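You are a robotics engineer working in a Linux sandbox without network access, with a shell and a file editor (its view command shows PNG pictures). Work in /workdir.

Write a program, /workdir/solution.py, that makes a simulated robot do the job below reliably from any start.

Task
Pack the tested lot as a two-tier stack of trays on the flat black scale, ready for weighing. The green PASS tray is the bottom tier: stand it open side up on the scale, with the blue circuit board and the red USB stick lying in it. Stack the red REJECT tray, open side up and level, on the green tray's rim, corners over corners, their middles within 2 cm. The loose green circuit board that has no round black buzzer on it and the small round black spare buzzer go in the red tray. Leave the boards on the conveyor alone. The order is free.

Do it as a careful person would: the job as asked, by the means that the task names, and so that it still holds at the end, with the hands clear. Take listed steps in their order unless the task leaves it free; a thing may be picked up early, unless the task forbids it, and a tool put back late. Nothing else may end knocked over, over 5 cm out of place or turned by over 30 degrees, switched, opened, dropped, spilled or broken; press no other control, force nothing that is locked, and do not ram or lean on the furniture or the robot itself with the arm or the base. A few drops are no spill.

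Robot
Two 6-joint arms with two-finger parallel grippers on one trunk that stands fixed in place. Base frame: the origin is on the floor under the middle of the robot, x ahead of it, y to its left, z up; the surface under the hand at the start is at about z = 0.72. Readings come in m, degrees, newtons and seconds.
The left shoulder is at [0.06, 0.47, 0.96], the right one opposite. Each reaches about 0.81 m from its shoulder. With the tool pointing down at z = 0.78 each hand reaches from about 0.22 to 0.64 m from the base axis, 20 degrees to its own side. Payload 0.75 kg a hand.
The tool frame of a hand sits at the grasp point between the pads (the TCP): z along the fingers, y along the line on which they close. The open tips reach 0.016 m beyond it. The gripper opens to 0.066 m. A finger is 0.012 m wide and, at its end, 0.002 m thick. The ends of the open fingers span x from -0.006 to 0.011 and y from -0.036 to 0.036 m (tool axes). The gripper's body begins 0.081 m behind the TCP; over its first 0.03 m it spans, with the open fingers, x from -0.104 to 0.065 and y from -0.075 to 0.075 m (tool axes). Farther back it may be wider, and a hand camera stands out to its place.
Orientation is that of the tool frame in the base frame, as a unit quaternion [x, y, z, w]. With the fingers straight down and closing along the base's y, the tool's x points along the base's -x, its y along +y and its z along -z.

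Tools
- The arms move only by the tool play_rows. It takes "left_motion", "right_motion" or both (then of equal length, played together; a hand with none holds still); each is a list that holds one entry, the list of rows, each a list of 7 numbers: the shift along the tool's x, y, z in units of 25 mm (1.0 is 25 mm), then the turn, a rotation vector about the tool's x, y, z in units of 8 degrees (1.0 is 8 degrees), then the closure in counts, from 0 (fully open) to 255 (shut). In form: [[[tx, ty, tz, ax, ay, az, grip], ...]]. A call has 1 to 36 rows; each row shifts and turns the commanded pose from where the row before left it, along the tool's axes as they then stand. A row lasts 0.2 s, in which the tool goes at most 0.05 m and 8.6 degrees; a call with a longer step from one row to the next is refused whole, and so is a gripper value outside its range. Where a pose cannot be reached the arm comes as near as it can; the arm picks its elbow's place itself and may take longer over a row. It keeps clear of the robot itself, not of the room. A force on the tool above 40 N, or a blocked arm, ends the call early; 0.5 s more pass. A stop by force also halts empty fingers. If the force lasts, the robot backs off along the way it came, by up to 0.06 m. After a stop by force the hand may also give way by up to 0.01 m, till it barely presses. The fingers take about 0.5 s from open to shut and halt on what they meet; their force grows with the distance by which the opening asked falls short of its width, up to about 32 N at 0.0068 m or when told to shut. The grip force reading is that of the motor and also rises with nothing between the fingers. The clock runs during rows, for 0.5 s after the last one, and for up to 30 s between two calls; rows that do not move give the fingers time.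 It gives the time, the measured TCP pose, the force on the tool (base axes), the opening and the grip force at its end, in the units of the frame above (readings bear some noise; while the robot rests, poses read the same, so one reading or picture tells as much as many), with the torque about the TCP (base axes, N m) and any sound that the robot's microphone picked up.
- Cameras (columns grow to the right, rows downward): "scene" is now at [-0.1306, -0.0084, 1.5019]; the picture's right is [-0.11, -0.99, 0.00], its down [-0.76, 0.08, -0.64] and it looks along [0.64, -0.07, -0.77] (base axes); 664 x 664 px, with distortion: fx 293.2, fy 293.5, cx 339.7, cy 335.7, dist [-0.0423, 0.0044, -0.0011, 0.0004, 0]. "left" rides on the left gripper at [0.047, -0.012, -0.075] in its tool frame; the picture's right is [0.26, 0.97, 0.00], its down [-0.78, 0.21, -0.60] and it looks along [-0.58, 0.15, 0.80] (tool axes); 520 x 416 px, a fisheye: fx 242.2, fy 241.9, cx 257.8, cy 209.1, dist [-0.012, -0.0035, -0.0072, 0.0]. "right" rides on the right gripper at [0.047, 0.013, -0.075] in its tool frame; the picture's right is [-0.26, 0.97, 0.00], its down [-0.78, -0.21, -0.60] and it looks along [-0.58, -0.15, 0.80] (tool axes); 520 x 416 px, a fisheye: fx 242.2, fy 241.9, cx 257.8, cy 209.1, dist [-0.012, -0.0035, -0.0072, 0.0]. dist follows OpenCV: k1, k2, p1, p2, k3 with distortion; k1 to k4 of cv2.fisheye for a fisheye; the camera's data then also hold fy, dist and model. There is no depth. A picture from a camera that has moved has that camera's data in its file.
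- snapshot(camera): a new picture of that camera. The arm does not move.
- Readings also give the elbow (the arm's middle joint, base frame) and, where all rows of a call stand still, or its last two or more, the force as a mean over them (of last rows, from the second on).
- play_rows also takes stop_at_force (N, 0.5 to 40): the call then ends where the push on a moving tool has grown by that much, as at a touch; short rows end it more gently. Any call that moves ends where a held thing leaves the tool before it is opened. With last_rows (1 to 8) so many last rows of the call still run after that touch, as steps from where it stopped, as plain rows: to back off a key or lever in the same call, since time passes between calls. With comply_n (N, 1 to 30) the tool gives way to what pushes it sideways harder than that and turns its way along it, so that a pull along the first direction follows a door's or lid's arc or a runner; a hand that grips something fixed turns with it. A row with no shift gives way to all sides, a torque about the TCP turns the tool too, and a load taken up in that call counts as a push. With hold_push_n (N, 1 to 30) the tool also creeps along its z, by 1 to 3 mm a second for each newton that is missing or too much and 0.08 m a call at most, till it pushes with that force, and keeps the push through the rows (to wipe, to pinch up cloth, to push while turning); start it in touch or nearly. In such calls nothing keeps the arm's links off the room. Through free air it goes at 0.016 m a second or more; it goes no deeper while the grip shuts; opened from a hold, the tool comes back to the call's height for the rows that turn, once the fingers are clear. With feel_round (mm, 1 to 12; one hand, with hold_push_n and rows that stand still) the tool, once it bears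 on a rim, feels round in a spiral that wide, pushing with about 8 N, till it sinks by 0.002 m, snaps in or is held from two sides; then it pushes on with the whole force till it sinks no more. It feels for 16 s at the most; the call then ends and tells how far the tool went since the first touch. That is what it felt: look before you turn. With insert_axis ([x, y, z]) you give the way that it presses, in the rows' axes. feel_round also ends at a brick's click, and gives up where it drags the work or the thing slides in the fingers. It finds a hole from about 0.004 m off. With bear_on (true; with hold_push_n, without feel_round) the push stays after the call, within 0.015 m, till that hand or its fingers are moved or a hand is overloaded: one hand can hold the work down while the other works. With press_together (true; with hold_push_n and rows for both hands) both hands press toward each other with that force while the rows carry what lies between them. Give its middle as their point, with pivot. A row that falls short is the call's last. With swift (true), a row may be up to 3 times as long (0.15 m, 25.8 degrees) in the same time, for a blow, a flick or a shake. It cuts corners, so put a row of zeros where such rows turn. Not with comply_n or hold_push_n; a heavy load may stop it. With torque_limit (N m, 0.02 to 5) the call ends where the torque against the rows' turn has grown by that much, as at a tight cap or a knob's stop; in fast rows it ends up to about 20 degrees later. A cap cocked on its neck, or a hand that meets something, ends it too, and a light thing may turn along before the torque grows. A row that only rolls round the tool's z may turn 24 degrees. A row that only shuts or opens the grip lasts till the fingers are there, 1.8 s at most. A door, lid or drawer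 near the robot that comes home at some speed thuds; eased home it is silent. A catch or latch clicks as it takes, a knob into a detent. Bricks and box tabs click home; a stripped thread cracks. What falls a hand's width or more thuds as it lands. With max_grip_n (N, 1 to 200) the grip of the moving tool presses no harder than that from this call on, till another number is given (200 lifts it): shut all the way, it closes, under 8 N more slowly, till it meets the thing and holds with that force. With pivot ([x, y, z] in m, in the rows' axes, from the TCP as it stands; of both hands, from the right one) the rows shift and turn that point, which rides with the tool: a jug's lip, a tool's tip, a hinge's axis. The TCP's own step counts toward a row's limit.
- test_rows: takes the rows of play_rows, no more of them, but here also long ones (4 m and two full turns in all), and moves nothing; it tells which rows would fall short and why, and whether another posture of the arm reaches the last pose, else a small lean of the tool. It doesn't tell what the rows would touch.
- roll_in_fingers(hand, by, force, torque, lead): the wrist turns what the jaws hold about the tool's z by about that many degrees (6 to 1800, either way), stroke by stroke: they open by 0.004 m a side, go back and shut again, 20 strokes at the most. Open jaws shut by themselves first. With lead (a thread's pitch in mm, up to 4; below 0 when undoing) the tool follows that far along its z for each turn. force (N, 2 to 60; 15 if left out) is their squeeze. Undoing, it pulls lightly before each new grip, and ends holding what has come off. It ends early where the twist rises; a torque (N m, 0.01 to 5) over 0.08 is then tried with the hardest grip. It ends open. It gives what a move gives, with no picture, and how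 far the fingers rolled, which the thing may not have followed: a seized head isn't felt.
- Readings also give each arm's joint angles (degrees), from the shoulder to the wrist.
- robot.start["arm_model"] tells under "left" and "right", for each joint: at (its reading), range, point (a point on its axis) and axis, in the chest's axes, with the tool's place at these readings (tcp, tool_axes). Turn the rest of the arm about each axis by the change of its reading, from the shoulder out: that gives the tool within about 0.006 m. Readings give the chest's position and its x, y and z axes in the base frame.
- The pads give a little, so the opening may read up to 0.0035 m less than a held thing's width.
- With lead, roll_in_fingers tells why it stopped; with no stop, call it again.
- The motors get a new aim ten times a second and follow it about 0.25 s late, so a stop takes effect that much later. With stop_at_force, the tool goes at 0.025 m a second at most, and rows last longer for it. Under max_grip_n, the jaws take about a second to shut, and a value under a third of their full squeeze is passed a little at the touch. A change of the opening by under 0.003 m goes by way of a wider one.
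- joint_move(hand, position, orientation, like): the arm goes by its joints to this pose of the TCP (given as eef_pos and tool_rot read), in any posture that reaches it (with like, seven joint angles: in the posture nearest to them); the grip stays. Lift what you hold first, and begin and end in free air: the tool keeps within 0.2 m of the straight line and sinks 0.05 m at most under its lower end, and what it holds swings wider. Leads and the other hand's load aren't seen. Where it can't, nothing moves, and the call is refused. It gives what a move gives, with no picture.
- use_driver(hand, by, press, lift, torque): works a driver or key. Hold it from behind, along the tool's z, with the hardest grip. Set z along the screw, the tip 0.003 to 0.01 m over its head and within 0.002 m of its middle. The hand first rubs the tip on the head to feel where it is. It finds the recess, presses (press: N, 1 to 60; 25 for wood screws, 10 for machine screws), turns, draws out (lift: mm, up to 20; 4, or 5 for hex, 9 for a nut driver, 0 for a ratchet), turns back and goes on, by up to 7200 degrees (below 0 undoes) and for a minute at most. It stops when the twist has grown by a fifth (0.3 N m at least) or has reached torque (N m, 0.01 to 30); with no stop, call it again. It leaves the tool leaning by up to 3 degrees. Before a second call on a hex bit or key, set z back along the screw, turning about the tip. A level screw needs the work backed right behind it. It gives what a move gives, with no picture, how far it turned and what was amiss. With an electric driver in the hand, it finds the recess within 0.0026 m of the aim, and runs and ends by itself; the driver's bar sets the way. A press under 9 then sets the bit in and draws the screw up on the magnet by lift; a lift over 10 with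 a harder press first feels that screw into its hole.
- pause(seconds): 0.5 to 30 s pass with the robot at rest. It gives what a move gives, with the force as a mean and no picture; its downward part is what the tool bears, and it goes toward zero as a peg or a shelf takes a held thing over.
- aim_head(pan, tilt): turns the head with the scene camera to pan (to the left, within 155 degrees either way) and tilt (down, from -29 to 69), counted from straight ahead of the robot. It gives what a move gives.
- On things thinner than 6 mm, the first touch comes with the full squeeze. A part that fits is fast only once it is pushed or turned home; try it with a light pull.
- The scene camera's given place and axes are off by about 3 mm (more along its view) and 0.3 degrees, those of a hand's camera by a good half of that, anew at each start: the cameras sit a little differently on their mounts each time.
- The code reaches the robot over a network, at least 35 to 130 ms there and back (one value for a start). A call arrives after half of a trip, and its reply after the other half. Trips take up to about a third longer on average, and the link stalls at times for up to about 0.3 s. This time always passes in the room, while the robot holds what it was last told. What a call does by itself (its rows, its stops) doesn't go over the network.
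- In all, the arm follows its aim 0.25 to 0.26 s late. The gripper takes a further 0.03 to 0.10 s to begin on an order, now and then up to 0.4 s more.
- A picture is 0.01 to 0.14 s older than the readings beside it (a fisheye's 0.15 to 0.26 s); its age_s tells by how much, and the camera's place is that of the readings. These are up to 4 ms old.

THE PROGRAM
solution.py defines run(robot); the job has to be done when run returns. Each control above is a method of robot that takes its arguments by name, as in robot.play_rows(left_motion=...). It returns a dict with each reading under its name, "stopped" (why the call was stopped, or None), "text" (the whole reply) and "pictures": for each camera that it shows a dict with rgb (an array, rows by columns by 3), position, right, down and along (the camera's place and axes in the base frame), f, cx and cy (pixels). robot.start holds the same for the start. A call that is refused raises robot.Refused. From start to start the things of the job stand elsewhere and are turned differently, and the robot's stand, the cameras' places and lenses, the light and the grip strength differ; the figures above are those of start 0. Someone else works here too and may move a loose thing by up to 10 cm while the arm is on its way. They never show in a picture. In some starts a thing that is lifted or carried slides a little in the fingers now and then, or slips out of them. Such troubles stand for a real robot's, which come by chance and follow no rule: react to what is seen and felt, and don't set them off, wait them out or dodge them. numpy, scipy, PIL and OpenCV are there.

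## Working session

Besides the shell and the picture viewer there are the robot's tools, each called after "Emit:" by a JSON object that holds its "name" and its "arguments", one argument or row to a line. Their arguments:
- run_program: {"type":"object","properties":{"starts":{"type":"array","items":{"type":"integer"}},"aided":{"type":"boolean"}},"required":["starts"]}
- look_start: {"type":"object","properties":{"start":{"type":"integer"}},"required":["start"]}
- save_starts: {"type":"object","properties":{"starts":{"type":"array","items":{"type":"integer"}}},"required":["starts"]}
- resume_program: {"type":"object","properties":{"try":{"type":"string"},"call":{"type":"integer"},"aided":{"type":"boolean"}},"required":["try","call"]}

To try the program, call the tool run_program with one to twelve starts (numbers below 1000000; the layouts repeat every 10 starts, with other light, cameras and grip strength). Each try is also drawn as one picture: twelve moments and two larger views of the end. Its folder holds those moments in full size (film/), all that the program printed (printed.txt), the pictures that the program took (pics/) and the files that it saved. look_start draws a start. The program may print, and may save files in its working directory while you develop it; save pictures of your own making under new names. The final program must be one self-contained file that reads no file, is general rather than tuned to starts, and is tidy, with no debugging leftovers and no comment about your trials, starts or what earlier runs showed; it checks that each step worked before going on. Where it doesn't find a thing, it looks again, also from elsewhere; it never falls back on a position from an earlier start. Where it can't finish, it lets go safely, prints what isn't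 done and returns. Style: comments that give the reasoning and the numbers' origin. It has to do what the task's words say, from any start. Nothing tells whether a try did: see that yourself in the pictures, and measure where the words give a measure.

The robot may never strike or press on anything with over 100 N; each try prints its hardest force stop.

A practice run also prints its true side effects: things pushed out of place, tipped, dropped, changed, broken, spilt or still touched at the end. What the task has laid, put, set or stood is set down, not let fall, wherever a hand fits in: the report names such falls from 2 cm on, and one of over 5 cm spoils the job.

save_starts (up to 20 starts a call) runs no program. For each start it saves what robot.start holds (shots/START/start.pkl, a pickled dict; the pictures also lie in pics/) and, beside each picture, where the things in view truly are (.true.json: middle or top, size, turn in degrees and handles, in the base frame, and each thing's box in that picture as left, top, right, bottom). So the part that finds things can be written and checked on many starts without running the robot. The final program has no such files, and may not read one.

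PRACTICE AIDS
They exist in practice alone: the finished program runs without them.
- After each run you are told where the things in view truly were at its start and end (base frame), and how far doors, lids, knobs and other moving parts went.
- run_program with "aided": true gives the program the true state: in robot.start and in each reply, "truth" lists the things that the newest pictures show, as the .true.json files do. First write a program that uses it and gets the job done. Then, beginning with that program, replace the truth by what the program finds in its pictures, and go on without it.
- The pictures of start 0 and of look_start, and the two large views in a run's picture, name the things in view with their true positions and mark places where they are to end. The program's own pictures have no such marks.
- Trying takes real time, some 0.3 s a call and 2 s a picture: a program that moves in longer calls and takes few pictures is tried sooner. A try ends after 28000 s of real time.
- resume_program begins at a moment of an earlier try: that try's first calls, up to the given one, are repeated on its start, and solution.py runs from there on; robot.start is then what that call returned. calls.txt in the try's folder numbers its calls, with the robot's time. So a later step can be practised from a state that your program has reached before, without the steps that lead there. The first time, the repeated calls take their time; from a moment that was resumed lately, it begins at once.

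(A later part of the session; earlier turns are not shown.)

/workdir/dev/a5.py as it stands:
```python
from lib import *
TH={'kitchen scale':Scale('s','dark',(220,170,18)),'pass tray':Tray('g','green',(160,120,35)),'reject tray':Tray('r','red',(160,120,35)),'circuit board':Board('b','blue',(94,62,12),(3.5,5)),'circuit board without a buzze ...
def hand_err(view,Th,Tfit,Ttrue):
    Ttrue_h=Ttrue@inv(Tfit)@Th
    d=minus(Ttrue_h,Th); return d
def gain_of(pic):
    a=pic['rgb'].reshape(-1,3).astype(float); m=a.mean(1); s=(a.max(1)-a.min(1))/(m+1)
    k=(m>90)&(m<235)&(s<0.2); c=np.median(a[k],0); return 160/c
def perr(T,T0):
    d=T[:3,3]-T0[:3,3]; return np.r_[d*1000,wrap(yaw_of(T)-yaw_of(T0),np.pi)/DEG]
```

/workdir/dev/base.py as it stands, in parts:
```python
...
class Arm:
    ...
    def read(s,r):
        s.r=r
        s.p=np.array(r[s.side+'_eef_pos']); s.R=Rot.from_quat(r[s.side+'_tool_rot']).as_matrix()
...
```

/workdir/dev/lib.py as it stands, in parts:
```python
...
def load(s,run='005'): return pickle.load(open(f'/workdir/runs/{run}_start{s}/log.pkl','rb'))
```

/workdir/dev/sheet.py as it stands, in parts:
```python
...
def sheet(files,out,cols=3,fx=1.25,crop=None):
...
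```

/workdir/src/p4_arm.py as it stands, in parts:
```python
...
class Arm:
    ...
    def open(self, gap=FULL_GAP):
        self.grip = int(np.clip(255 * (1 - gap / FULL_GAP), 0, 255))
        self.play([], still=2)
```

```bash
cd /workdir && cat src/p5_job.py; cat dev/h.py
```

```text
# ---------------------------------------------------------------- the cell

FIXTURES = [((0.22, -0.62, 0.0), (0.75, -0.51, 1.11)),
            ((0.63, -0.62, 0.0), (0.75, -0.51, 1.40)),
            ((0.65, -0.55, 0.0), (0.72, 0.27, 0.815)),
            ((0.70, -0.55, 0.0), (1.00, 0.90, 0.93)),
            ((0.52, 0.225, 0.0), (0.75, 0.80, 0.80))]
BENCH_MIDDLE, BENCH_SPAN = (0.45, 0.0), (0.22, 0.52)
PARKED = {"left": pose((0.30, 0.44, 0.99), down(np.pi)), "right": pose((0.30, -0.37, 0.99), down(np.pi))}
TRAVEL_Z = 0.87
SCENE_SIGMA = np.array([10 * MM, 10 * MM, 0.1 * MM, 0.1 * DEG, 0.1 * DEG, 5 * DEG])
HAND_SIGMA = np.array([10 * MM, 10 * MM, 6 * MM, 3 * DEG, 3 * DEG, 5 * DEG])


class Room:
    """Boxes to keep clear of."""

    def __init__(self, things, solid=False):
        boxes = [(np.eye(4), low, high) for low, high in np.array(FIXTURES)]
        for thing in things:
            boxes += [(inv(thing.pose), *b) for b in (Thing.blocks(thing) if solid else thing.blocks())]
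        self.back, self.low, self.high = (np.array(column) for column in zip(*boxes))

    def clearance(self, balls):
        local = np.einsum("bij,pj->pbi", self.back[:, :3, :3], balls[:, :3]) + self.back[:, :3, 3]
        out = np.maximum(self.low - local, local - self.high)
        distance = np.linalg.norm(np.maximum(out, 0), axis=-1) + np.minimum(out.max(-1), 0)
        return (distance.min(1) - balls[:, 3]).min()


class Plan:
    def __init__(self, arm, grip, spot):
        self.arm, self.grip, self.spot = arm, grip, spot


class Job:
    def __init__(self, robot):
        self.robot = robot
        self.arms = [Arm(robot, "left"), Arm(robot, "right")]
        self.gain = white_balance(robot.start["pictures"]["scene"])
        self.scale = Scale("scale", "dark", (220, 170, 18))
        self.green = Tray("green tray", "green", (160, 120, 35))
        self.red = Tray("red tray", "red", (160, 120, 35))
        self.blue = Board("blue board", "blue", (94, 62, 12), (3.5, 5))
        self.board = Board("green board", "green", (94, 62, 12), (3.5, 5))
        self.stick = Stick("USB stick", "red", (43.5, 18, 9), (2.5, 6.5))
        self.buzzer = Buzzer("buzzer", "dark", (12.6, 12.6, 10))
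        self.things = [self.scale, self.green, self.red, self.blue, self.board, self.stick, self.buzzer]
        self.steps = {self.green: self.scale, self.stick: self.green, self.blue: self.green,
                      self.buzzer: self.red, self.red: self.green, self.board: self.red}
        self.misses = []

    # ------------------------------------------------------------ looking

    def others(self, thing):
        """The known things but this one and what it holds."""
        return [t for t in self.things if t.seat is not None and thing not in (t, t.holder)]

    def masked(self, view, thing):
        """The view, without what other things hide or could pass off as this one."""
        masked = copy.copy(view)
        masked.blockers = list(view.blockers)
        for other in self.others(thing):
            if self.things.index(other) > self.things.index(thing) and not isinstance(other, Tray):
                continue
            if other.colour == thing.colour or not isinstance(other, (Tray, Scale)):
                if not (other is self.scale and self.red.seat is not None and thing.holder is self.red):
                    masked.blockers.append((other.pose, Solid(other.corners, 4 * MM)))
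            elif isinstance(other, Tray) and not (other is self.green and thing is self.red):
                masked.blockers += [(other.pose, Solid(box(*wall), 1 * MM)) for wall in other.blocks()]
        return masked

    def floor(self, thing, eye, point):
        """What the line of sight from eye through point comes down on, and its height."""
        for holder in (self.red, self.green, self.scale):
            if holder is thing or holder.seat is None or self.things.index(holder) > self.things.index(thing):
                continue
            inside = isinstance(holder, Tray) and not isinstance(thing, Tray)
            z = holder.pose[2, 3] + (WALL if inside else holder.size[2])
            middle = z + thing.outline_z.mean()
            if holder.covers(eye + (point - eye) * (middle - eye[2]) / (point[2] - eye[2]), 0 if inside else -20 * MM):
                return z
        return TABLE

    def spot(self, view, thing, middle, span, base, sigma):
        """The best fit of a thing in a view, on whatever it stands; None if there is none."""
        view = self.masked(view, thing)
        for fit in find(view, thing, middle, span, base, sigma):
            if fit.score < 0.1 or any(t is thing and apart(T, fit.pose) < 15 * MM for t, T in self.misses):
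                continue
            point = apply(fit.pose, (0, 0, thing.outline_z.mean()))
            z = self.floor(thing, view.place[:3, 3], point)
            if abs(z - base) > 10 * MM:
                again = find(view, thing, point[:2], (0.06, 0.06), z, sigma)
                fit = again[0] if again and again[0].score > 0.1 else fit
            return fit
        return None

    def survey(self):
        """Find everything that is not yet packed with the scene camera, the arms out of its way."""
        for arm in self.arms:
            self.park(arm)
        view = View(self.robot.snapshot(camera="scene")["pictures"]["scene"], self.gain)
        view.blockers = [(pose((0.05, 0.05 * (low[1] > 0), 0)), Solid(box(low, high))) for low, high in FIXTURES[2:]]
        for thing in self.things:
            if thing.holder is not None and not isinstance(thing, Tray) or thing.holder is self.green:
                continue
            if self.red.holder is self.green and thing in (self.scale, self.green):
                continue
            if thing is self.scale and self.green.holder is thing:
                continue
            fit = self.spot(view, thing, BENCH_MIDDLE, BENCH_SPAN, TABLE, SCENE_SIGMA)
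            if fit is not None:
                thing.put(levelled(fit.pose))
            elif not isinstance(thing, (Tray, Scale)):
                thing.seat = None
        if self.scale.seat is not None and self.green.seat is not None and self.red.holder is None:
            target = self.spots(self.green)[0]
            off = minus(self.green.pose, self.scale.pose @ target)
            if np.linalg.norm(off[:3]) < 20 * MM and abs(wrap(off[5], np.pi)) < 8 * DEG:
                self.green.put(self.green.pose, self.scale)

    def see(self, arm, thing, view=None, span=0.13):
        """Look for a thing round where it should be. Tells how far from there it is."""
        view, before = view or arm.view(), thing.pose
        fit = self.spot(view, thing, before[:2, 3], (span, span), before[2, 3], HAND_SIGMA)
        if fit is None or fit.score < 0.2:
            return None
        T = nearest_turn(fit.pose, before) if thing.turns > 1 else pose(fit.pose[:3, 3], before[:3, :3])
        if isinstance(thing, Tray) and fit.share > 0.85 and fit.spread[3:5].max() < 1.2 * DEG and tilt_of(T) < 8 * DEG:
            known = levelled(T, self.floor(thing, view.place[:3, 3], apply(T, (0, 0, thing.outline_z.mean()))))
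            if apart(T, before) < 20 * MM and abs(minus(T, before)[5]) < 8 * DEG:
                known = levelled(before, known[2, 3])
            arm.correct(T, known)
            view.place, T = arm.hand @ arm.mount, known
        elif tilt_of(T) < 8 * DEG:
            T = levelled(T)
        thing.put(T, thing.holder)
        return apart(T, before)

    def refit(self, view, thing, guess, sigma=HAND_SIGMA):
        """The thing's pose close to a guess, from a view that may show only a part of it."""
        view = self.masked(view, thing)
        if not isinstance(thing, Tray) and tilt_of(guess) < 8 * DEG:
            near = search(view, thing, guess[:2, 3], np.full(2, 10 * MM), guess[2, 3], coarse=False)[0][1]
            guess = nearest_turn(near, guess) if thing.turns > 1 else pose(near[:3, 3], guess[:3, :3])
        fit = fit_outline(view, thing, guess, sigma)
        return fit.pose if fit.share > 0.6 and fit.count > 0.2 * len(thing.rim[0]) else None

    def vantage(self, arm, eye, aim, targets, beside=None):
        """A hand pose with the camera at eye that shows most of the target points."""
        room, best = Room(self.others(None), solid=True), (np.inf, None)
        along = (aim - eye) / np.linalg.norm(aim - eye)
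        for spin, nod in itertools.product(np.arange(0, 360, 20) * DEG, np.array([0, 15, 30]) * DEG):
            right = np.cross(along, (np.cos(spin), np.sin(spin), 0))
            right /= np.linalg.norm(right)
            camera = pose(eye, np.column_stack([right, np.cross(along, right), along]) @ turn(x=-nod))
            T = camera @ inv(arm.mount)
            q = arm.angles(T)
            if q is None:
                continue
            view, balls = View(arm.lens, place=camera), arm.balls(T, q, FULL_GAP)
            view.blockers = [(T, solid) for solid in finger_solids(FULL_GAP, 5 * MM)]
            clear = min(room.clearance(balls) - 30 * MM, np.inf if beside is None else between(balls, beside))
            cost = (30 * (1 - view.shows(targets).mean()) + arm.chain.strain(arm.as_read(T), q)
                    + (max(40 * MM - clear, 0) / (10 * MM)) ** 2 + 0.3 * abs(q[5]))
            best = min(best, (cost, T), key=lambda pair: pair[0])
        return best[1]

    # ------------------------------------------------------------ planning

    def spots(self, thing):
        """Where a thing may go, in its holder's frame."""
        holder = self.steps[thing]
        if thing is self.green:
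            far = np.sign(holder.pose[0, 0])
            return [flat(far * 12 * MM, 0, holder.size[2], yaw) for yaw in (np.pi / 2, -np.pi / 2)]
        if thing is self.red:
            return [flat(0, 0, holder.size[2], yaw) for yaw in (0, np.pi)]
        right = -np.sign(holder.pose[1, 0])
        if thing is self.stick:
            return [flat(right * 46 * MM, y * MM, WALL, yaw) for y in (0, -12, 12) for yaw in (np.pi / 2, -np.pi / 2)]
        if thing is self.buzzer:
            return [flat(right * 56 * MM, 0, WALL, yaw) for yaw in np.arange(0, 360, 30) * DEG]
        mate = self.stick if thing is self.blue else self.buzzer
        x = 0.0
        if mate.holder is holder:
            end = np.sign(mate.seat[0, 3])
            near = (end * apply(mate.seat, mate.rim[0])[:, 0]).min()
            x = -end * np.clip((holder.size[0] / 2 - WALL - near) / 2, 0, 22 * MM)
        return [flat(x, 0, WALL, yaw) for yaw in (0, np.pi)]

    def cost(self, arm, T, gap, room, lift):
        q, over = arm.angles(T), raised(T, lift)
        high = None if q is None else arm.chain.angles(arm.as_read(over), q)
        if high is None:
            return np.inf, None
        clear = min(room.clearance(arm.balls(T, q, gap)), room.clearance(arm.balls(over, high, FULL_GAP)))
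        strain = max(arm.chain.strain(arm.as_read(T), q), arm.chain.strain(arm.as_read(over), high))
        return strain + (max(15 * MM - clear, 0) / (5 * MM)) ** 2, q

    def plan(self, thing):
        """The arm, the grip and the spot that keep farthest from limits and obstacles at both ends."""
        holder, room, picks, plans = self.steps[thing], Room(self.others(thing)), [], []
        for arm, (grip, cost) in itertools.product(self.arms, thing.grips()):
            extra, q = self.cost(arm, thing.pose @ grip, thing.opening, room, 90 * MM)
            if q is not None:
                picks.append((cost + extra + (np.arccos(-grip[2, 2]) / (14 * DEG)) ** 2, arm, grip, q))
        for cost, arm, grip, q in sorted(picks, key=lambda pick: pick[0]):
            if len(plans) > 5 and cost > sorted(p[0] for p in plans)[5]:
                break
            for spot in self.spots(thing):
                extra, end = self.cost(arm, holder.pose @ spot @ grip, thing.thickness[1] + 6 * MM, room, 70 * MM)
                if end is not None:
                    plans.append((cost + extra + 0.4 * abs(end[5] - q[5]) + 0.1 * abs(q[5]), Plan(arm, grip, spot), q))
        for cost, plan, q in sorted(plans, key=lambda p: p[0]):
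            if self.way(plan.arm, thing, plan.grip, thing.pose, holder.pose @ plan.spot, q):
                plan.cost = cost
                return plan
        raise Trouble("no arm can take the %s to the %s" % (thing.name, holder.name))

    def way(self, arm, thing, grip, start, end, q):
        """Hand poses that carry a thing from start to over end, as low as what lies between allows."""
        room = Room(self.others(thing), solid=True)
        under = np.column_stack([thing.rim[0], np.zeros(len(thing.rim[0]))])
        shape = np.vstack([under, [np.r_[apply(grip, b[:3]), b[3]] for b in hand_balls(thing.thickness[1])[:-2]]])
        for long_way in (False, True):
            path = [levelled(start, TABLE)] + line(levelled(start, TABLE), levelled(end, TABLE), 22 * MM, long_way)
            lifts = np.full(len(path), 38 * MM)
            for i, T in enumerate(path):
                while lifts[i] < 0.12 and room.clearance(
                        np.column_stack([apply(raised(T, lifts[i]), shape[:, :3]), shape[:, 3]])) < 20 * MM:
                    lifts[i] += 4 * MM
            lifts[0] = max(lifts[0], start[2, 3] - TABLE)
            ahead = np.abs(np.subtract.outer(*[np.arange(len(path))] * 2))
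            lifts = (lifts - 18 * MM * np.maximum(ahead - 1, 0)).max(1)
            path = [raised(T, lift) @ grip for T, lift in zip(path, lifts)]
            path = line(start @ grip, path[0], 12 * MM) + path[1:]
            if arm.chain.follow([arm.as_read(T) for T in path], q) is not None:
                return path
        return None

    # ------------------------------------------------------------ moving

    def travel(self, arm, goal):
        """Take the empty hand to goal: up, across over everything on the bench, and down."""
        if arm.hand[2, 3] < TRAVEL_Z - 10 * MM:
            arm.move(raised(arm.hand, TRAVEL_Z - arm.hand[2, 3]))
        arm.grip = 0
        high = raised(goal, max(TRAVEL_Z - goal[2, 3], 0))
        arm.run(arm.swing(high))
        if high[2, 3] > goal[2, 3]:
            arm.move(goal)

    def park(self, arm):
        if np.abs(minus(arm.hand, PARKED[arm.side])[:3]).max() > 30 * MM:
            self.travel(arm, PARKED[arm.side])

    def look_into(self, arm, tray, hand):
        self.travel(arm, raised(tray.pose @ hand, 120 * MM))
        if self.see(arm, tray) is None:
            raise Trouble("the %s is not where it was seen" % tray.name)

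    def pick(self, thing):
        """Close in on a thing until it is seen to lie still under the fingers, and grip it."""
        plan, used = self.plan(thing), None
        for _ in range(6):
            arm = plan.arm
            if used not in (None, arm):
                self.park(used)
            if used is not arm and not isinstance(thing, Tray):
                self.look_into(arm, self.steps[thing], plan.spot @ plan.grip)
            used = arm
            self.travel(arm, raised(thing.pose @ plan.grip, 90 * MM))
            moved = self.see(arm, thing)
            if moved is None:
                raise Trouble("the %s is not where it was seen" % thing.name)
            if moved > 15 * MM or not self.way(arm, thing, plan.grip, thing.pose, self.steps[thing].pose @ plan.spot, arm.q):
                plan = self.plan(thing)
                continue
            arm.move(raised(thing.pose @ plan.grip, 35 * MM))
            T = self.refit(arm.view(), thing, thing.pose)
            if T is not None and apart(T, thing.pose) < 8 * MM:
                break
        else:
            raise Trouble("the %s does not lie still" % thing.name)
        thing.put(T if tilt_of(thing.pose) > 1 * DEG else levelled(T))
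        goal = thing.pose @ plan.grip
        arm.open(thing.opening)
        if isinstance(thing, Tray):
            arm.settle(raised(goal, 24 * MM))
            arm.move(goal, 8 * MM, free=False)
            height = arm.hand[2, 3] - goal[2, 3]
        else:
            height = arm.touch_down(goal)
        if height > 7 * MM:
            raise Trouble("the fingers came down on top of the %s" % thing.name)
        arm.open(0)
        if not thing.thickness[0] < arm.gap < thing.thickness[1]:
            raise Trouble("the fingers missed the %s" % thing.name)
        return plan

    def carry(self, plan, thing, end):
        arm = plan.arm
        path = self.way(arm, thing, plan.grip, arm.hand @ inv(plan.grip), end, arm.q)
        if path is None:
            raise Trouble("there is no way to carry the %s" % thing.name)
        arm.trace(path)
        if arm.gap < thing.thickness[0]:
            raise Trouble("the %s slipped out" % thing.name)

    def release(self, arm, lift):
        arm.open(arm.gap + 9 * MM)
        arm.move(raised(arm.hand, lift), 10 * MM)

    def lay(self, thing):
        """Put a thing on the scale or in its tray, and see that it lies there."""
        holder, plan = self.steps[thing], self.pick(thing)
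        arm = plan.arm
        self.carry(plan, thing, holder.pose @ plan.spot)
        if holder is not self.scale:
            view = arm.view()
            held = self.refit(view, thing, arm.hand @ inv(plan.grip))
            view.blockers.append((arm.hand @ inv(plan.grip), Solid(thing.corners, 8 * MM)))
            T = self.refit(view, holder, holder.pose)
            self.log("over", thing, held, holder, T, plan)
            if T is not None:
                holder.put(levelled(T, holder.pose[2, 3]), holder.holder)
        goal = holder.pose @ plan.spot @ plan.grip
        arm.settle(raised(goal, arm.hand[2, 3] - goal[2, 3]), 2 * MM)
        self.height = arm.touch_down(goal)
        self.release(arm, 45 * MM)
        thing.put(holder.pose @ plan.spot)
        if holder is not self.scale:
            arm.grip = 0
            arm.move(raised(goal, 120 * MM))
            self.check_in(arm, thing)

    def check_in(self, arm, thing):
        holder, view = self.steps[thing], arm.view()
        if self.see(arm, holder, view) is None or self.see(arm, thing, view) is None:
            raise Trouble("the %s is not to be seen in the %s" % (thing.name, holder.name))
        seat = inv(holder.pose) @ thing.pose
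        if holder.covers(thing.pose[:3, 3], -5 * MM) and tilt_of(seat) < 8 * DEG and seat[2, 3] < 15 * MM:
            thing.put(levelled(thing.pose, holder.pose[2, 3] + WALL), holder)
        else:
            thing.put(thing.pose)

    def stack(self):
        """Set the red tray on the green one's rim, guided by the free hand's camera."""
        green, red = self.green, self.red
        plan = self.pick(red)
        arm, watcher = plan.arm, self.arms[plan.arm is self.arms[0]]
        final = green.pose @ plan.spot @ plan.grip
        middle = green.pose[:3, 3]
        side = green.pose[:3, 0] * np.sign(green.pose[1, 0] * watcher.chain.shoulder[1])
        rims = np.vstack([apply(raised(green.pose, z), green.rim[0]) for z in (35 * MM, 85 * MM)])
        beside = np.vstack([arm.balls(raised(final, z), arm.angles(final), FULL_GAP) for z in (0, 30 * MM, 60 * MM)])
        vantage = self.vantage(watcher, middle + side * 60 * MM + (0, 0, 0.25), middle + (0, 0, 50 * MM), rims, beside)
        self.travel(watcher, vantage)
        if self.see(watcher, green) is None:
            raise Trouble("the green tray is not to be seen")
        target = green.pose @ plan.spot
        self.carry(plan, red, target)

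        def seen():
            view = watcher.view()
            view.blockers += [(arm.hand, solid) for solid in finger_solids(arm.gap, 10 * MM)]
            view.blockers.append((arm.hand, Solid(box((-0.104, -0.075, -0.25), (0.065, 0.075, -0.081)), 8 * MM)))
            T = self.refit(view, red, arm.hand @ inv(plan.grip))
            if T is None:
                raise Trouble("the red tray is not to be seen in the hand")
            plan.grip = inv(T) @ arm.hand
            self.log("seen", red, T, target, plan)
            return minus(T, target)

        seen()
        for height in (18 * MM, 10 * MM):
            for _ in range(3):
                arm.settle(raised(target, height) @ plan.grip, 1 * MM)
                off = seen()
                if np.linalg.norm(off[:2]) < 1.2 * MM and np.abs(off[3:]).max() < 0.7 * DEG:
                    break
        self.height = arm.touch_down(target @ plan.grip)
        seen()
        arm.open(arm.gap + 12 * MM)
        seen()
        arm.move(raised(arm.hand, 45 * MM), 10 * MM)
        self.park(arm)
        T = self.refit(watcher.view(), red, target)
        self.log("seen", red, T, target, plan)
        red.put(T, green)

    def log(self, *a):
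        pass

    def recover(self):
        for arm in self.arms:
            if arm.grip > 0:
                arm.open(arm.gap + 10 * MM)

    def work(self):
        self.robot.aim_head(pan=0, tilt=55)
        for arm in self.arms:
            arm.resync()
        tries = dict.fromkeys(self.steps, 0)
        while True:
            try:
                self.survey()
                todo = [t for t, holder in self.steps.items() if t.holder is not holder]
                if not todo or tries[todo[0]] >= 3:
                    return todo
                thing = todo[0]
                tries[thing] += 1
                if thing is self.red:
                    self.stack()
                else:
                    self.lay(thing)
            except Trouble as trouble:
                print("trouble:", trouble)
                self.recover()


def run(robot):
    todo = Job(robot).work()
    print("not done:" if todo else "done", *[t.name for t in todo])


# ======== dev harness ========
import pickle, traceback
np.set_printoptions(precision=1, suppress=True, linewidth=200)
_N={'scale':'kitchen scale','green tray':'pass tray','red tray':'reject tray','blue board':'circuit board','green board':'circuit board without a buzzer','USB stick':'usb stick','buzzer':'spare buzzer'}
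_TR={}; _F=[]; _PICS=[]; _CALL=[0]
def _w(*a):
    print('[%d]'%_CALL[0],*a,file=_F[0]); _F[0].flush()
def _tp(n):
    t=_TR.get(_N[n])
    if t is None: return None
    return flat(t['centre'][0],t['centre'][1],t['foot_top_z'][0],(t['yaw']+(90 if t['size'][1]>t['size'][0] else 0))*DEG)
def _e(T,T0):
    if T is None or T0 is None: return None
    return np.r_[(T[:3,3]-T0[:3,3])*1000,wrap(yaw_of(T)-yaw_of(T0),np.pi)/DEG,tilt_of(T)/DEG]
def _md(d): return np.r_[d[:3]*1000,d[3:]/DEG]
class _Rob:
    def __init__(s,r): s.r=r; s.start=r.start; s.Refused=r.Refused; s.upd(r.start)
    def upd(s,r):
        for t in r.get('truth',[]) or []:
            if 'size' in t and 'centre' in t and t['name'] in _N.values() and t['centre'][0]<0.72: _TR[t['name']]=t
    def __getattr__(s,k):
        f=getattr(s.r,k)
        def g(**a):
            r=f(**a); _CALL[0]+=1
            if k=='snapshot': s.upd(r)
            if r.get('stopped'): _w('STOPPED',r['stopped'])
            if 'heard' in r.get('text','') or 'sound' in r.get('text',''): _w('SOUND',[l for l in r['text'].split('\n') if 'heard' in l or 'sound' in l])
            return r
        return g
def _wrap(cls,name,after):
    f=getattr(cls,name)
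    def g(self,*a,**k):
        r=f(self,*a,**k); after(self,r,*a); return r
    setattr(cls,name,g)
def _rel(a,b):
    A,B=_tp(a),_tp(b)
    if A is None or B is None: return None
    return '%s tilt %s'%(_e(inv(B)@A,np.eye(4))[:4],_TR[_N[a]].get('tilt'))
_wrap(Job,'survey',lambda j,r:_w('survey',*['%s%s%s'%(t.name,'*' if t.holder else '',None if t.seat is None else (_e(t.pose,_tp(t.name))[:4].round() if _tp(t.name) is not None else (t.pose[:3,3]*1000).round())) for t in j.things if t.holder is None or t is j.green]))
_wrap(Job,'see',lambda j,r,arm,t,*a:_w('see',arm.side,t.name,None if r is None else 'moved %.0f'%(r*1000),'%.2f %.2f'%(_F[2].score,_F[2].share) if _F[2] else None,_F[2] and _F[2].spread[3:5]/DEG,'err',_e(t.pose,_tp(t.name)),'shift',arm.shift*1000,Rotation.from_matrix(arm.twist).as_rotvec()/DEG))
_wrap(Job,'plan',lambda j,p,t:_w('PLAN',t.name,p.arm.side,'cost %.1f'%p.cost,'lean %.0f'%(np.arcsin(-p.grip[2,0])/DEG),p.grip[:3,3]*1000,'spot',p.spot[:2,3]*1000))
_wrap(Job,'pick',lambda j,p,t:_w('picked',t.name,'gap %.1f'%(p.arm.gap*1000),'hand-goal',_md(minus(p.arm.hand,t.pose@p.grip))))
_wrap(Job,'lay',lambda j,p,t:_w('LAID',t.name,t.holder and t.holder.name,'seat',_e(t.seat,np.eye(4)) if t.holder else '','true',_rel(t.name,j.steps[t].name)))
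_wrap(Job,'stack',lambda j,p:_w('STACKED',_e(j.red.seat,np.eye(4)),'true',_rel('red tray','green tray')))
_wrap(Arm,'touch_down',lambda a,h,g:_w('touch %.1f'%(h*1000),'hand-goal',_md(minus(a.hand,g)),'Fz',a.reply[a.side+'_force'][2]))
_wrap(Job,'spot',lambda j,f,*a:_F.__setitem__(2,f))
_fo=fit_outline
def fit_outline(view,thing,guess,sigma):
    f=_fo(view,thing,guess,sigma); _F[1]=f; return f
_wrap(Job,'refit',lambda j,T,v,t,g,*a:_w('  refit',t.name,'%.2f'%_F[1].share,_F[1].count,None if _F[1].pose is None else _md(minus(_F[1].pose,g)),'err',_e(T,_tp(t.name))))
def _log(j,k,*a):
    if k=='seen':
        red,T,target,plan=a; _w('   stack off',None if T is None else _md(minus(T,target)),'true',_e(_tp('red tray'),None if _tp('green tray') is None else raised(_tp('green tray'),.035)),_TR.get('reject tray',{}).get('tilt'))
Job.log=_log
_run=run
def run(robot):
    _F[:]=[open('log.txt','w'),None,None]
    try: _run(_Rob(robot))
    except Exception:
        _w(traceback.format_exc()); print('CRASH',traceback.format_exc()[-300:])
```

```bash
cd /workdir && ls runs/ | tail -15 && ls runs/007_start4 runs/007_start4/pics | head -70 && grep -n "survey\|PLAN\|LAID" runs/007_start4/log.txt | cut -c1-330 && cat dev/lib.py dev/sheet.py dev/b7.py dev/b3.py
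```

```text
002_start0
003_start7
004_start7
005_start20
005_start21
005_start22
005_start23
005_start24
005_start25
005_start26
005_start27
005_start28
005_start29
006_start4
007_start4
runs/007_start4:
calls.txt
film
film.png
log.txt
pics
printed.txt
solution.py

runs/007_start4/pics:
000_left.json
000_left.png
000_right.json
000_right.png
000_scene.json
000_scene.png
007_scene.json
007_scene.png
011_left.json
011_left.png
013_left.json
013_left.png
031_scene.json
031_scene.png
034_right.json
034_right.png
038_right.json
038_right.png
040_right.json
040_right.png
051_right.json
051_right.png
062_right.json
062_right.png
064_scene.json
064_scene.png
067_left.json
067_left.png
070_left.json
070_left.png
073_left.json
073_left.png
083_left.json
083_left.png
092_left.json
092_left.png
095_scene.json
095_scene.png
098_right.json
098_right.png
103_right.json
103_right.png
106_right.json
106_right.png
123_scene.json
123_scene.png
126_right.json
126_right.png
131_right.json
131_right.png
134_scene.json
134_scene.png
137_right.json
137_right.png
141_right.json
141_right.png
144_scene.json
144_scene.png
1:[6] survey scale[ 7.  5.  0. -0.] green tray[11.  7. -0.  0.] red tray[10.  2. -0. -1.] blue board[12.  5.  0. -0.] green board[4. 9. 0. 0.] USB stick[20. -1.  0.  2.] buzzer[ 6.  5.  0. 87.]
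2:[6] PLAN green tray left cost 0.3 lean -0 [78.5 -1.  29. ] spot [12.  0.]
7:[22] LAID green tray None seat  true [-30. 200.   0. -90.] tilt 0
8:[25] survey scale[ 7.  5.  0. -0.] green tray*[12.  5.  0.  0.] red tray[10.  2. -0. -1.] blue board[ 5.  5.  0. -2.] green board[ 4.  9.  0. -0.] USB stick[20. -1.  0.  2.] buzzer[ 6.  5.  0. 87.]
9:[25] PLAN USB stick right cost 6.5 lean 14 [ 2.9  0.  17.5] spot [-46. -12.]
20:[49] LAID USB stick green tray seat [-43.6  -8.9   3.   89.2   0. ] true [43.  1.  4. 89.] tilt 0
21:[51] survey scale[ 7.  5.  0. -0.] green tray*[13.  4.  0. -1.] red tray[10.  1. -0. -1.] blue board[ 5.  6.  0. -1.] green board[4. 9. 0. 0.] buzzer[ 6.  5.  0. 87.]
22:[51] PLAN blue board left cost 4.5 lean 7 [ 5.6 24.2 21.8] spot [21.3  0. ]
33:[74] LAID blue board green tray seat [21.4  2.7  3.  -0.3  0. ] true [-21.  -2.   4.  -1.] tilt 0
34:[76] survey scale[ 7.  5.  0. -0.] green tray[ 13. -20.   0.  -1.] red tray[10.  2. -0. -1.] green board[ 4.  9.  0. -0.] buzzer[ 6.  5.  0. 87.]
35:[76] PLAN green tray right cost 0.3 lean -0 [-78.5  -1.   29. ] spot [12.  0.]
37:[79] PLAN green tray right cost 0.5 lean -0 [ 1.  58.5 29. ] spot [12.  0.]
42:[97] LAID green tray None seat  true [ 15.  -8.  18. -90.] tilt 0
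43:[100] survey scale[ 7.  5.  0. -0.] green tray[ 11. -20.   0.   1.] red tray[10.  2. -0. -1.] green board[4. 9. 0. 0.] buzzer[ 5.  5.  0. 87.]
44:[100] PLAN green tray right cost 0.4 lean -0 [ 1.  58.5 29. ] spot [12.  0.]
46:[103] PLAN green tray right cost 0.4 lean -0 [ 1.  58.5 29. ] spot [12.  0.]
48:[110] survey scale[ 7.  4.  0. -1.] green tray*[ 1. -1.  0.  1.] red tray[10.  2. -0. -1.] green board[ 4.  9.  0. -0.] buzzer[  41. -399.    0.   87.]
49:[110] PLAN buzzer right cost 42.6 lean -28 [ 0.   8.4 16.9] spot [-56.   0.]
52:[119] survey scale[ 7.  4.  0. -1.] green tray[ 11. -21.   0.   0.] red tray[10.  2. -0. -1.] green board[4. 9. 0. 0.] buzzer[ 6.  5.  0. 87.]
import glob,pickle,json,os,sys
for f in sorted(glob.glob('/workdir/src/p*.py')): exec(compile(open(f).read(),f,'exec'))
np.set_printoptions(precision=1,suppress=True,linewidth=190)
def readT(r,side): return pose(r[side+'_eef_pos'],Rotation.from_quat(r[side+'_tool_rot']).as_matrix())
def true_pose(t):
    yaw=t['yaw']+(90 if t['size'][1]>t['size'][0] else 0)
    return flat(t['centre'][0],t['centre'][1],t['foot_top_z'][0],yaw*DEG)
def truths(i):
    d={}
    for c in ['scene','left','right']:
        for t in json.load(open(f'/workdir/shots/{i}/pics/000_{c}.true.json'))['things']:
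            if 'size' in t and 'centre' in t: d[t['name']]=t
    return d
def mmdeg(d): return np.r_[d[:3]*1000,d[3:]/DEG]
def draw(view,fits,fx=2):
    im=cv2.resize(view.lens['rgb'][...,::-1].copy(),None,fx=fx,fy=fx,interpolation=cv2.INTER_CUBIC)
    for f in fits:
        if f.pose is None: continue
        p,found,good,r=f.debug
        for a,b,g in zip(view.project(apply(f.pose,p)),found,good):
            cv2.circle(im,tuple(np.round((a+.5)*fx-.5).astype(int)),1,(0,255,255) if g else (255,0,255),-1)
    return im
def ray(view,uv):
    from scipy.optimize import least_squares
    f=lambda a: view.project(apply(view.place,[[a[0],a[1],1.0]]))[0]-uv
    a=least_squares(f,[0,0.]).x; d=view.place[:3,:3]@np.r_[a,1]; return view.place[:3,3],d/np.linalg.norm(d)
def hit(view,uv,axis,val):
    o,d=ray(view,np.array(uv,float)); return o+d*(val-o[axis])/d[axis]
def load(s,run='005'): return pickle.load(open(f'/workdir/runs/{run}_start{s}/log.pkl','rb'))
import sys,cv2,numpy as np,glob,os
def sheet(files,out,cols=3,fx=1.25,crop=None):
    ims=[]
    for f in files:
        im=cv2.imread(f)
        if crop: im=im[crop[1]:crop[3],crop[0]:crop[2]]
        elif im.shape[0]!=416: im=cv2.resize(im[150:566,72:592],(520,416))
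        im=cv2.resize(im,None,fx=fx,fy=fx,interpolation=cv2.INTER_CUBIC)
        cv2.putText(im,os.path.basename(f)[:-4],(5,18),0,0.6,(0,255,255),2)
        ims.append(im)
    while len(ims)%cols: ims.append(ims[0]*0)
    cv2.imwrite(out,np.vstack([np.hstack(ims[i:i+cols]) for i in range(0,len(ims),cols)]))
if __name__=='__main__':
    d=sys.argv[1]; cols=int(sys.argv[2]); fx=float(sys.argv[3])
    fs=[sorted(glob.glob(f'{d}/pics/{int(n):03d}_*.png'))[0] for n in sys.argv[4:]]
    sheet(fs,'v/a.png',cols,fx)
from b3 import *
import time
for s,k,l,v,Th in views([sys.argv[1]]):
    t0=time.time(); out=''
    v.blockers=[(np.eye(4),Solid(box((.55,.26,.72),(.8,.8,.81)))),(np.eye(4),Solid(box((.69,-.6,.72),(.9,.8,.81))))]
    for n,t in TH.items():
        T0=true_pose(l['truth'][n]); F=find(v,t,[.45,0],[.22,.52],0.72,np.array([.01,.01,1e-4,1e-3,1e-3,5*DEG])); f=F[0]
        e=perr(f.pose,T0)
        out+='| %s %.2f/%.2f %.2f %3.0f %3.0f %4.1f '%(t.name,f.score,F[1].score if len(F)>1 else 0,f.share,e[0],e[1],e[3])
        v.blockers.append((f.pose,Solid(t.corners,4*MM)))
    print(s,out,'%.1fs'%(time.time()-t0))
from a5 import *
from scipy.optimize import least_squares
import sys
def views(names,starts=range(20,30)):
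    for s in starts:
        LOG,_=load(s); st=LOG[0]
        gains={c:gain_of(st['pictures'][c]) for c in st['pictures']}
        for k,l in enumerate(LOG[1:]):
            if l['tag'] not in names: continue
            v=View(l['pic'],gains[l['cam']]); Th=None
            if l['cam']!='scene':
                M=inv(readT(st,l['cam']))@View(st['pictures'][l['cam']]).place
                Th=v.place@inv(M); v.blockers=[(Th,x) for x in finger_solids(0.066,2*MM)]
            yield s,k+1,l,v,Th
if __name__=='__main__':
  for gamma in (1.0,2.2):
    D=[]
    for s,k,l,v,Th in views(['pass tray','reject tray']):
        if gamma!=1: v.rgb=(160*(v.rgb/160)**gamma).astype(np.float32)
        t=TH[l['tag']]; T0=true_pose(l['truth'][l['tag']])
        f=fit_outline(v,t,T0,np.array([.02,.02,.015,4*DEG,4*DEG,10*DEG]),(25,18,14,10,6,4,3,2.5))
        if f.share<0.6: print('poor',s,k,l['tag'],f.share); continue
        pts,across,found,w=find_edges(v,t,f.pose,2.5); g=w>0.5
        D.append((s,k,l['tag'],v,Th,f.pose,T0,pts[g],across[g],found[g]))
    def model(pts,p):
        P=pts.copy(); top=P[:,2]>0.02
        ex=np.abs(np.abs(P[:,0])-0.08)<1e-6; ey=np.abs(np.abs(P[:,1])-0.06)<1e-6
        P[ex&~top,0]-=np.sign(P[ex&~top,0])*p[0]*MM; P[ey&~top,1]-=np.sign(P[ey&~top,1])*p[0]*MM
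        P[ey,1]-=np.sign(P[ey,1])*p[1]*MM
        P[~top,2]+=p[2]*MM
        return P
    def solve(d,p):
        s,k,n,v,Th,T,T0,pts,across,found=d; P=model(pts,p)
        res=lambda T: ((v.project(apply(T,P))-found)*across).sum(1)+p[3]
        for _ in range(4):
            r=res(T); J=np.column_stack([(res(plus(T,e))-r)/1e-5 for e in np.eye(6)*1e-5]); w=1/(1+(r/0.5)**2)
            T=plus(T,-np.linalg.solve(J.T@(J*w[:,None]),J.T@(w*r)))
        return T,res(T)
    for n in ['pass tray','reject tray']:
        E=[d for d in D if d[2]==n]
        def allres(p):
            r=np.concatenate([solve(d,p)[1] for d in E]); return np.sign(r)*np.sqrt(np.log1p((r/0.5)**2))
        o=least_squares(allres,[0.1,0.1,0.1,0.1],diff_step=None,x_scale=1,max_nfev=12,jac='3-point')
        print('gamma',gamma,n,len(E),'inset,narrow,zbot,bias',o.x.round(2).tolist(),'cost',o.cost/len(o.fun),'cost0',(allres([0,0,0,0])**2).mean()/2)
        if gamma==1:
          for d in E:
            if d[0] in(20,21,22):
              T,r=solve(d,o.x); print(d[0],d[1],mmdeg(hand_err(d[3],d[4],T,d[6])),'raw',mmdeg(hand_err(d[3],d[4],d[5],d[6])),'%.2f'%np.median(np.abs(r)))
```

```bash
cd /workdir && python3 -c "
import sys; sys.path.insert(0,'dev')
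from sheet import sheet
d='runs/007_start4/pics/'
sheet([d+'095_scene.png',d+'134_scene.png'],'v/a.png',1,2.4,crop=(80,200,600,420))
"; cat runs/007_start4/log.txt | cut -c1-220 | sed -n 1,55p; cat runs/007_start4/printed.txt
```

```text
[6] survey scale[ 7.  5.  0. -0.] green tray[11.  7. -0.  0.] red tray[10.  2. -0. -1.] blue board[12.  5.  0. -0.] green board[4. 9. 0. 0.] USB stick[20. -1.  0.  2.] buzzer[ 6.  5.  0. 87.]
[6] PLAN green tray left cost 0.3 lean -0 [78.5 -1.  29. ] spot [12.  0.]
[9] see left green tray moved 0 0.81 1.00 [0.4 1.1] err [10.9  7.1  0.   0.4  0. ] shift [11.   8.5  2.4] [ 1.2 -0.2 -3. ]
[11]   refit green tray 1.00 49 [ 0.2  0.2  0.8 -0.3  0.5  0.3] err [11.2  7.3  0.8  0.7  0.5]
[15] picked green tray gap 2.3 hand-goal [ 0.4  0.3  0.5 -0.1  0.1  0.1]
[20] touch 1.9 hand-goal [ 1.7 -2.4  2.5 -0.6 -0.1 -0. ] Fz -4.0
[22] LAID green tray None seat  true [-30. 200.   0. -90.] tilt 0
[25] survey scale[ 7.  5.  0. -0.] green tray*[12.  5.  0.  0.] red tray[10.  2. -0. -1.] blue board[ 5.  5.  0. -2.] green board[ 4.  9.  0. -0.] USB stick[20. -1.  0.  2.] buzzer[ 6.  5.  0. 87.]
[25] PLAN USB stick right cost 6.5 lean 14 [ 2.9  0.  17.5] spot [-46. -12.]
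[27] see right green tray moved 0 0.90 1.00 [0.5 0.7] err [12.5  4.5  0.   0.4  0. ] shift [13.5  2.6  2.8] [ 4.5  2.7 -3.7]
[30] see right USB stick moved 6 0.94 1.00 [2.3 2.5] err [16.2  3.8 -1.2  0.7  0. ] shift [13.5  2.6  2.8] [ 4.5  2.7 -3.7]
[32]   refit USB stick 1.00 60 [2.8 1.9 0.8 0.  1.2 0.6] err [19.1  5.8 -0.4  1.3  1.2]
[37] touch 5.8 hand-goal [ 2.7 -0.8  5.8  0.3 -0.5  0.1] Fz -8.9
[38] picked USB stick gap 16.9 hand-goal [ 2.9 -0.6  6.5  0.4 -0.6  0.1]
[40]   refit USB stick 0.90 27 [-2.3 -0.3 -4.6 -0.1  1.2 -0.1] err [22.4  5.2  1.5  1.1  1.3]
[40]   refit green tray 1.00 31 [-0.8  1.7  1.4  0.3 -0.2  1.1] err [11.7  6.2  1.4  1.5  0.4]
[45] touch 6.2 hand-goal [ 3.1  4.5  6.3  0.8 -1.1 -0.3] Fz -7.0
[49] see right green tray moved 0 0.73 1.00 [0.4 0.5] err [8.7 4.2 0.  0.5 0. ] shift [10.3  0.9  0.9] [ 4.9  3.3 -2.8]
[49] see right USB stick moved 4 0.92 1.00 [2.9 2.3] err [17.   3.7 -0.1  0.7  0. ] shift [10.3  0.9  0.9] [ 4.9  3.3 -2.8]
[49] LAID USB stick green tray seat [-43.6  -8.9   3.   89.2   0. ] true [43.  1.  4. 89.] tilt 0
[51] survey scale[ 7.  5.  0. -0.] green tray*[13.  4.  0. -1.] red tray[10.  1. -0. -1.] blue board[ 5.  6.  0. -1.] green board[4. 9. 0. 0.] buzzer[ 6.  5.  0. 87.]
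[51] PLAN blue board left cost 4.5 lean 7 [ 5.6 24.2 21.8] spot [21.3  0. ]
[53] see left green tray moved 0 0.41 1.00 [0.4 0.6] err [13.3  3.7  0.  -0.8  0. ] shift [14.5  5.2  0.7] [ 0.4 -1.  -3.2]
[56] see left blue board moved 10 0.24 0.56 [2.1 2.6] err [14.8  5.  -1.1  0.4  0. ] shift [14.5  5.2  0.7] [ 0.4 -1.  -3.2]
[58]   refit blue board 0.86 65 [-0.7  0.5 -0.3  0.8  1.   0.1] err [14.1  5.6 -1.4  0.5  1.3]
[63] touch 3.7 hand-goal [ 2.5 -3.1  4.  -0.4 -0.6 -0.1] Fz -3.7
[64] picked blue board gap 4.2 hand-goal [ 2.9 -3.5  4.  -0.4 -0.6 -0.2]
[66]   refit blue board 0.91 32 [-2.5  0.4 -0.  -0.5  0.3  0.6] err [14.1  4.6  8.9  0.8  0.3]
[66]   refit green tray 1.00 35 [ 0.3  0.1 -0.  -0.6  0.1  0.3] err [13.6  3.8 -0.  -0.5  0.6]
[70] touch 4.6 hand-goal [ 2.1 -3.3  4.7 -0.7 -0.6 -0.2] Fz -5.9
[74] see left green tray moved 0 0.53 1.00 [0.5 0.6] err [11.6  7.8  0.  -0.5  0. ] shift [12.3 10.5  0.4] [-0.2 -0.9 -3.1]
[74] see left blue board moved 3 0.45 0.70 [1.3 2. ] err [11.1  8.2  0.1  0.3  0. ] shift [12.3 10.5  0.4] [-0.2 -0.9 -3.1]
[74] LAID blue board green tray seat [21.4  2.7  3.  -0.3  0. ] true [-21.  -2.   4.  -1.] tilt 0
[76] survey scale[ 7.  5.  0. -0.] green tray[ 13. -20.   0.  -1.] red tray[10.  2. -0. -1.] green board[ 4.  9.  0. -0.] buzzer[ 6.  5.  0. 87.]
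[76] PLAN green tray right cost 0.3 lean -0 [-78.5  -1.   29. ] spot [12.  0.]
[79] see right green tray moved 23 0.50 1.00 [0.6 1.3] err [ 5.6  0.9 -0.6  1.1  0. ] shift [10.3  0.9  0.9] [ 4.9  3.3 -2.8]
[79] PLAN green tray right cost 0.5 lean -0 [ 1.  58.5 29. ] spot [12.  0.]
[83] see right green tray moved 0 0.45 0.97 [0.7 0.8] err [5.6 0.9 0.  1.1 0. ] shift [-5.6  6.2  3.4] [ 3.7  2.1 -2.3]
[85]   refit green tray 1.00 86 [-5.2  1.3  0.3 -0.7 -0.9  0.6] err [0.4 2.2 0.3 1.7 1.2]
[89] picked green tray gap 2.4 hand-goal [ 0.   1.   0.4  0.4 -0.3 -0.1]
[95] touch 0.6 hand-goal [ 0.5  0.8  0.6  0.1 -0.4 -0. ] Fz -6.4
[97] LAID green tray None seat  true [ 15.  -8.  18. -90.] tilt 0
[100] survey scale[ 7.  5.  0. -0.] green tray[ 11. -20.   0.   1.] red tray[10.  2. -0. -1.] green board[4. 9. 0. 0.] buzzer[ 5.  5.  0. 87.]
[100] PLAN green tray right cost 0.4 lean -0 [ 1.  58.5 29. ] spot [12.  0.]
[103] see right green tray moved 21 0.36 1.00 [0.4 0.6] err [ 0.5 -1.3  0.   0.9  0. ] shift [-2.8  2.8  3.1] [ 5.4  3.5 -2.4]
[103] PLAN green tray right cost 0.4 lean -0 [ 1.  58.5 29. ] spot [12.  0.]
[107] see right green tray None 0.10 0.31 [2.9 2.6] err [ 0.5 -1.3  0.   0.9  0. ] shift [-2.8  2.8  3.1] [ 5.4  3.5 -2.4]
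[110] survey scale[ 7.  4.  0. -1.] green tray*[ 1. -1.  0.  1.] red tray[10.  2. -0. -1.] green board[ 4.  9.  0. -0.] buzzer[  41. -399.    0.   87.]
[110] PLAN buzzer right cost 42.6 lean -28 [ 0.   8.4 16.9] spot [-56.   0.]
[113] see right red tray moved 38 0.34 0.69 [2.6 1.6] err [-14.2  30.8  -1.7 -87.6   0. ] shift [-2.8  2.8  3.1] [ 5.4  3.5 -2.4]
[116] see right buzzer None None None err [  40.6 -399.3    0.    87.     0. ] shift [-2.8  2.8  3.1] [ 5.4  3.5 -2.4]
[119] survey scale[ 7.  4.  0. -1.] green tray[ 11. -21.   0.   0.] red tray[10.  2. -0. -1.] green board[4. 9. 0. 0.] buzzer[ 6.  5.  0. 87.]
trouble: the green tray is not where it was seen
trouble: the buzzer is not where it was seen
not done: green tray buzzer red tray green board
```

View /workdir/v/a.png

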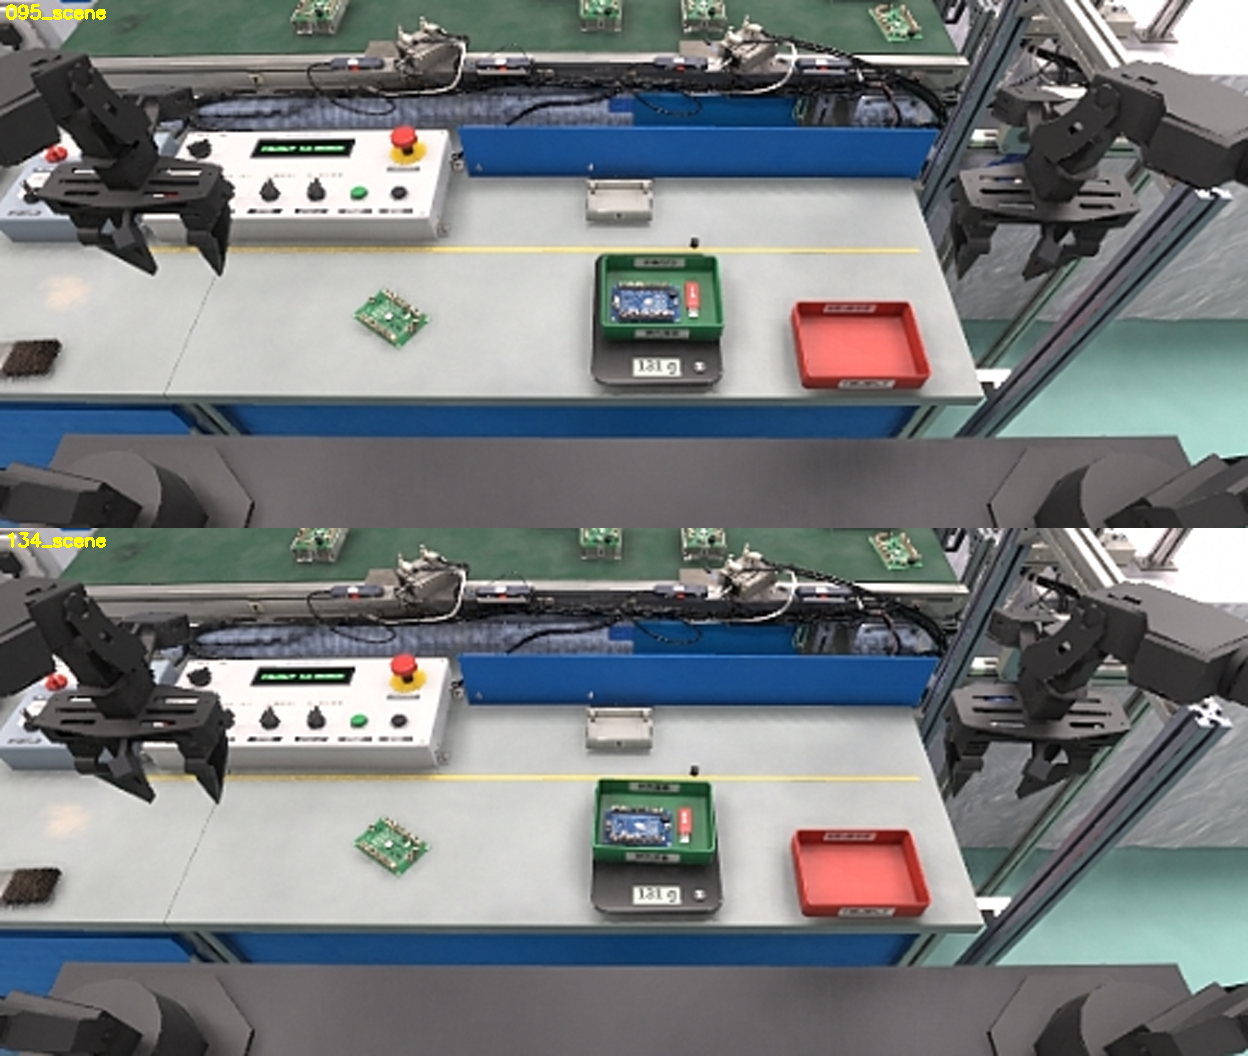

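```bash
cd /workdir && python3 - <<'E'
import json,glob,collections
c=collections.Counter()
for f in glob.glob('shots/*/pics/000_scene.true.json'):
    for t in json.load(open(f))['things']: c[t['name']]+=1
print(c)
print(open('runs/007_start4/pics/095_scene.json').read()[:700])
E
head -12 runs/007_start4/calls.txt | cut -c1-200; tail -2 runs/007_start4/calls.txt | cut -c1-200; python3 -c "
import pickle;s=pickle.load(open('/workdir/shots/4/start.pkl','rb'));print({k:(v if k!='rgb' else v.shape) for k,v in s['pictures']['scene'].items()})"
```

```text
Counter({'pass tray': 40, 'reject tray': 40, 'kitchen scale pan': 20, 'circuit board': 20, 'usb stick': 20, 'circuit board without a buzzer': 20, 'kitchen scale tare button': 20, 'kitchen scale': 20, 'black stop button': 19, 'spare buzzer': 18, 'green start button': 17, 'number five board carrier': 16, 'red emergency stop': 15, 'station selector': 13, 'right switch lead': 6, 'right cylinder cable': 6, 'speed dial': 4, 'right fibre loop': 3, 'left switch lead': 2, 'right second amplifier lead': 1})
{"position": [-0.1348, 0.0001, 1.4957], "right": [0.0014, -1.0, 0.0], "down": [-0.8185, -0.0011, -0.5746], "along": [0.5746, 0.0008, -0.8185], "f": 284.4, "cx": 339.7, "cy": 335.7, "fy": 284.7, "dist": [-0.0423, 0.0044, -0.0011, 0.0004, 0], "model": "radial", "age_s": 0.027}
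1 1.4 s aim_head
2 2.3 s joint_move
3 3.2 s joint_move
4 6.6 s play_rows
5 9.7 s play_rows
6 9.8 s snapshot
7 16.3 s play_rows
8 17.8 s play_rows
9 17.9 s snapshot
10 19.9 s play_rows
11 20.1 s snapshot
12 21.4 s play_rows
118 224.3 s play_rows
119 224.4 s snapshot
{'position': array([-0.1401,  0.0057,  1.49  ]), 'right': array([ 0.083 , -0.9966,  0.    ]), 'down': array([-0.8598, -0.0716, -0.5056]), 'along': array([ 0.5039,  0.042 , -0.8627]), 'f': 284.4, 'cx': 339.7, 'cy': 335.7, 'fy': 284.7, 'dist': array([-0.0423,  0.0044, -0.0011,  0.0004,  0.    ]), 'model': 'radial', 'age_s': 0.037, 'rgb': (664, 664, 3)}
```

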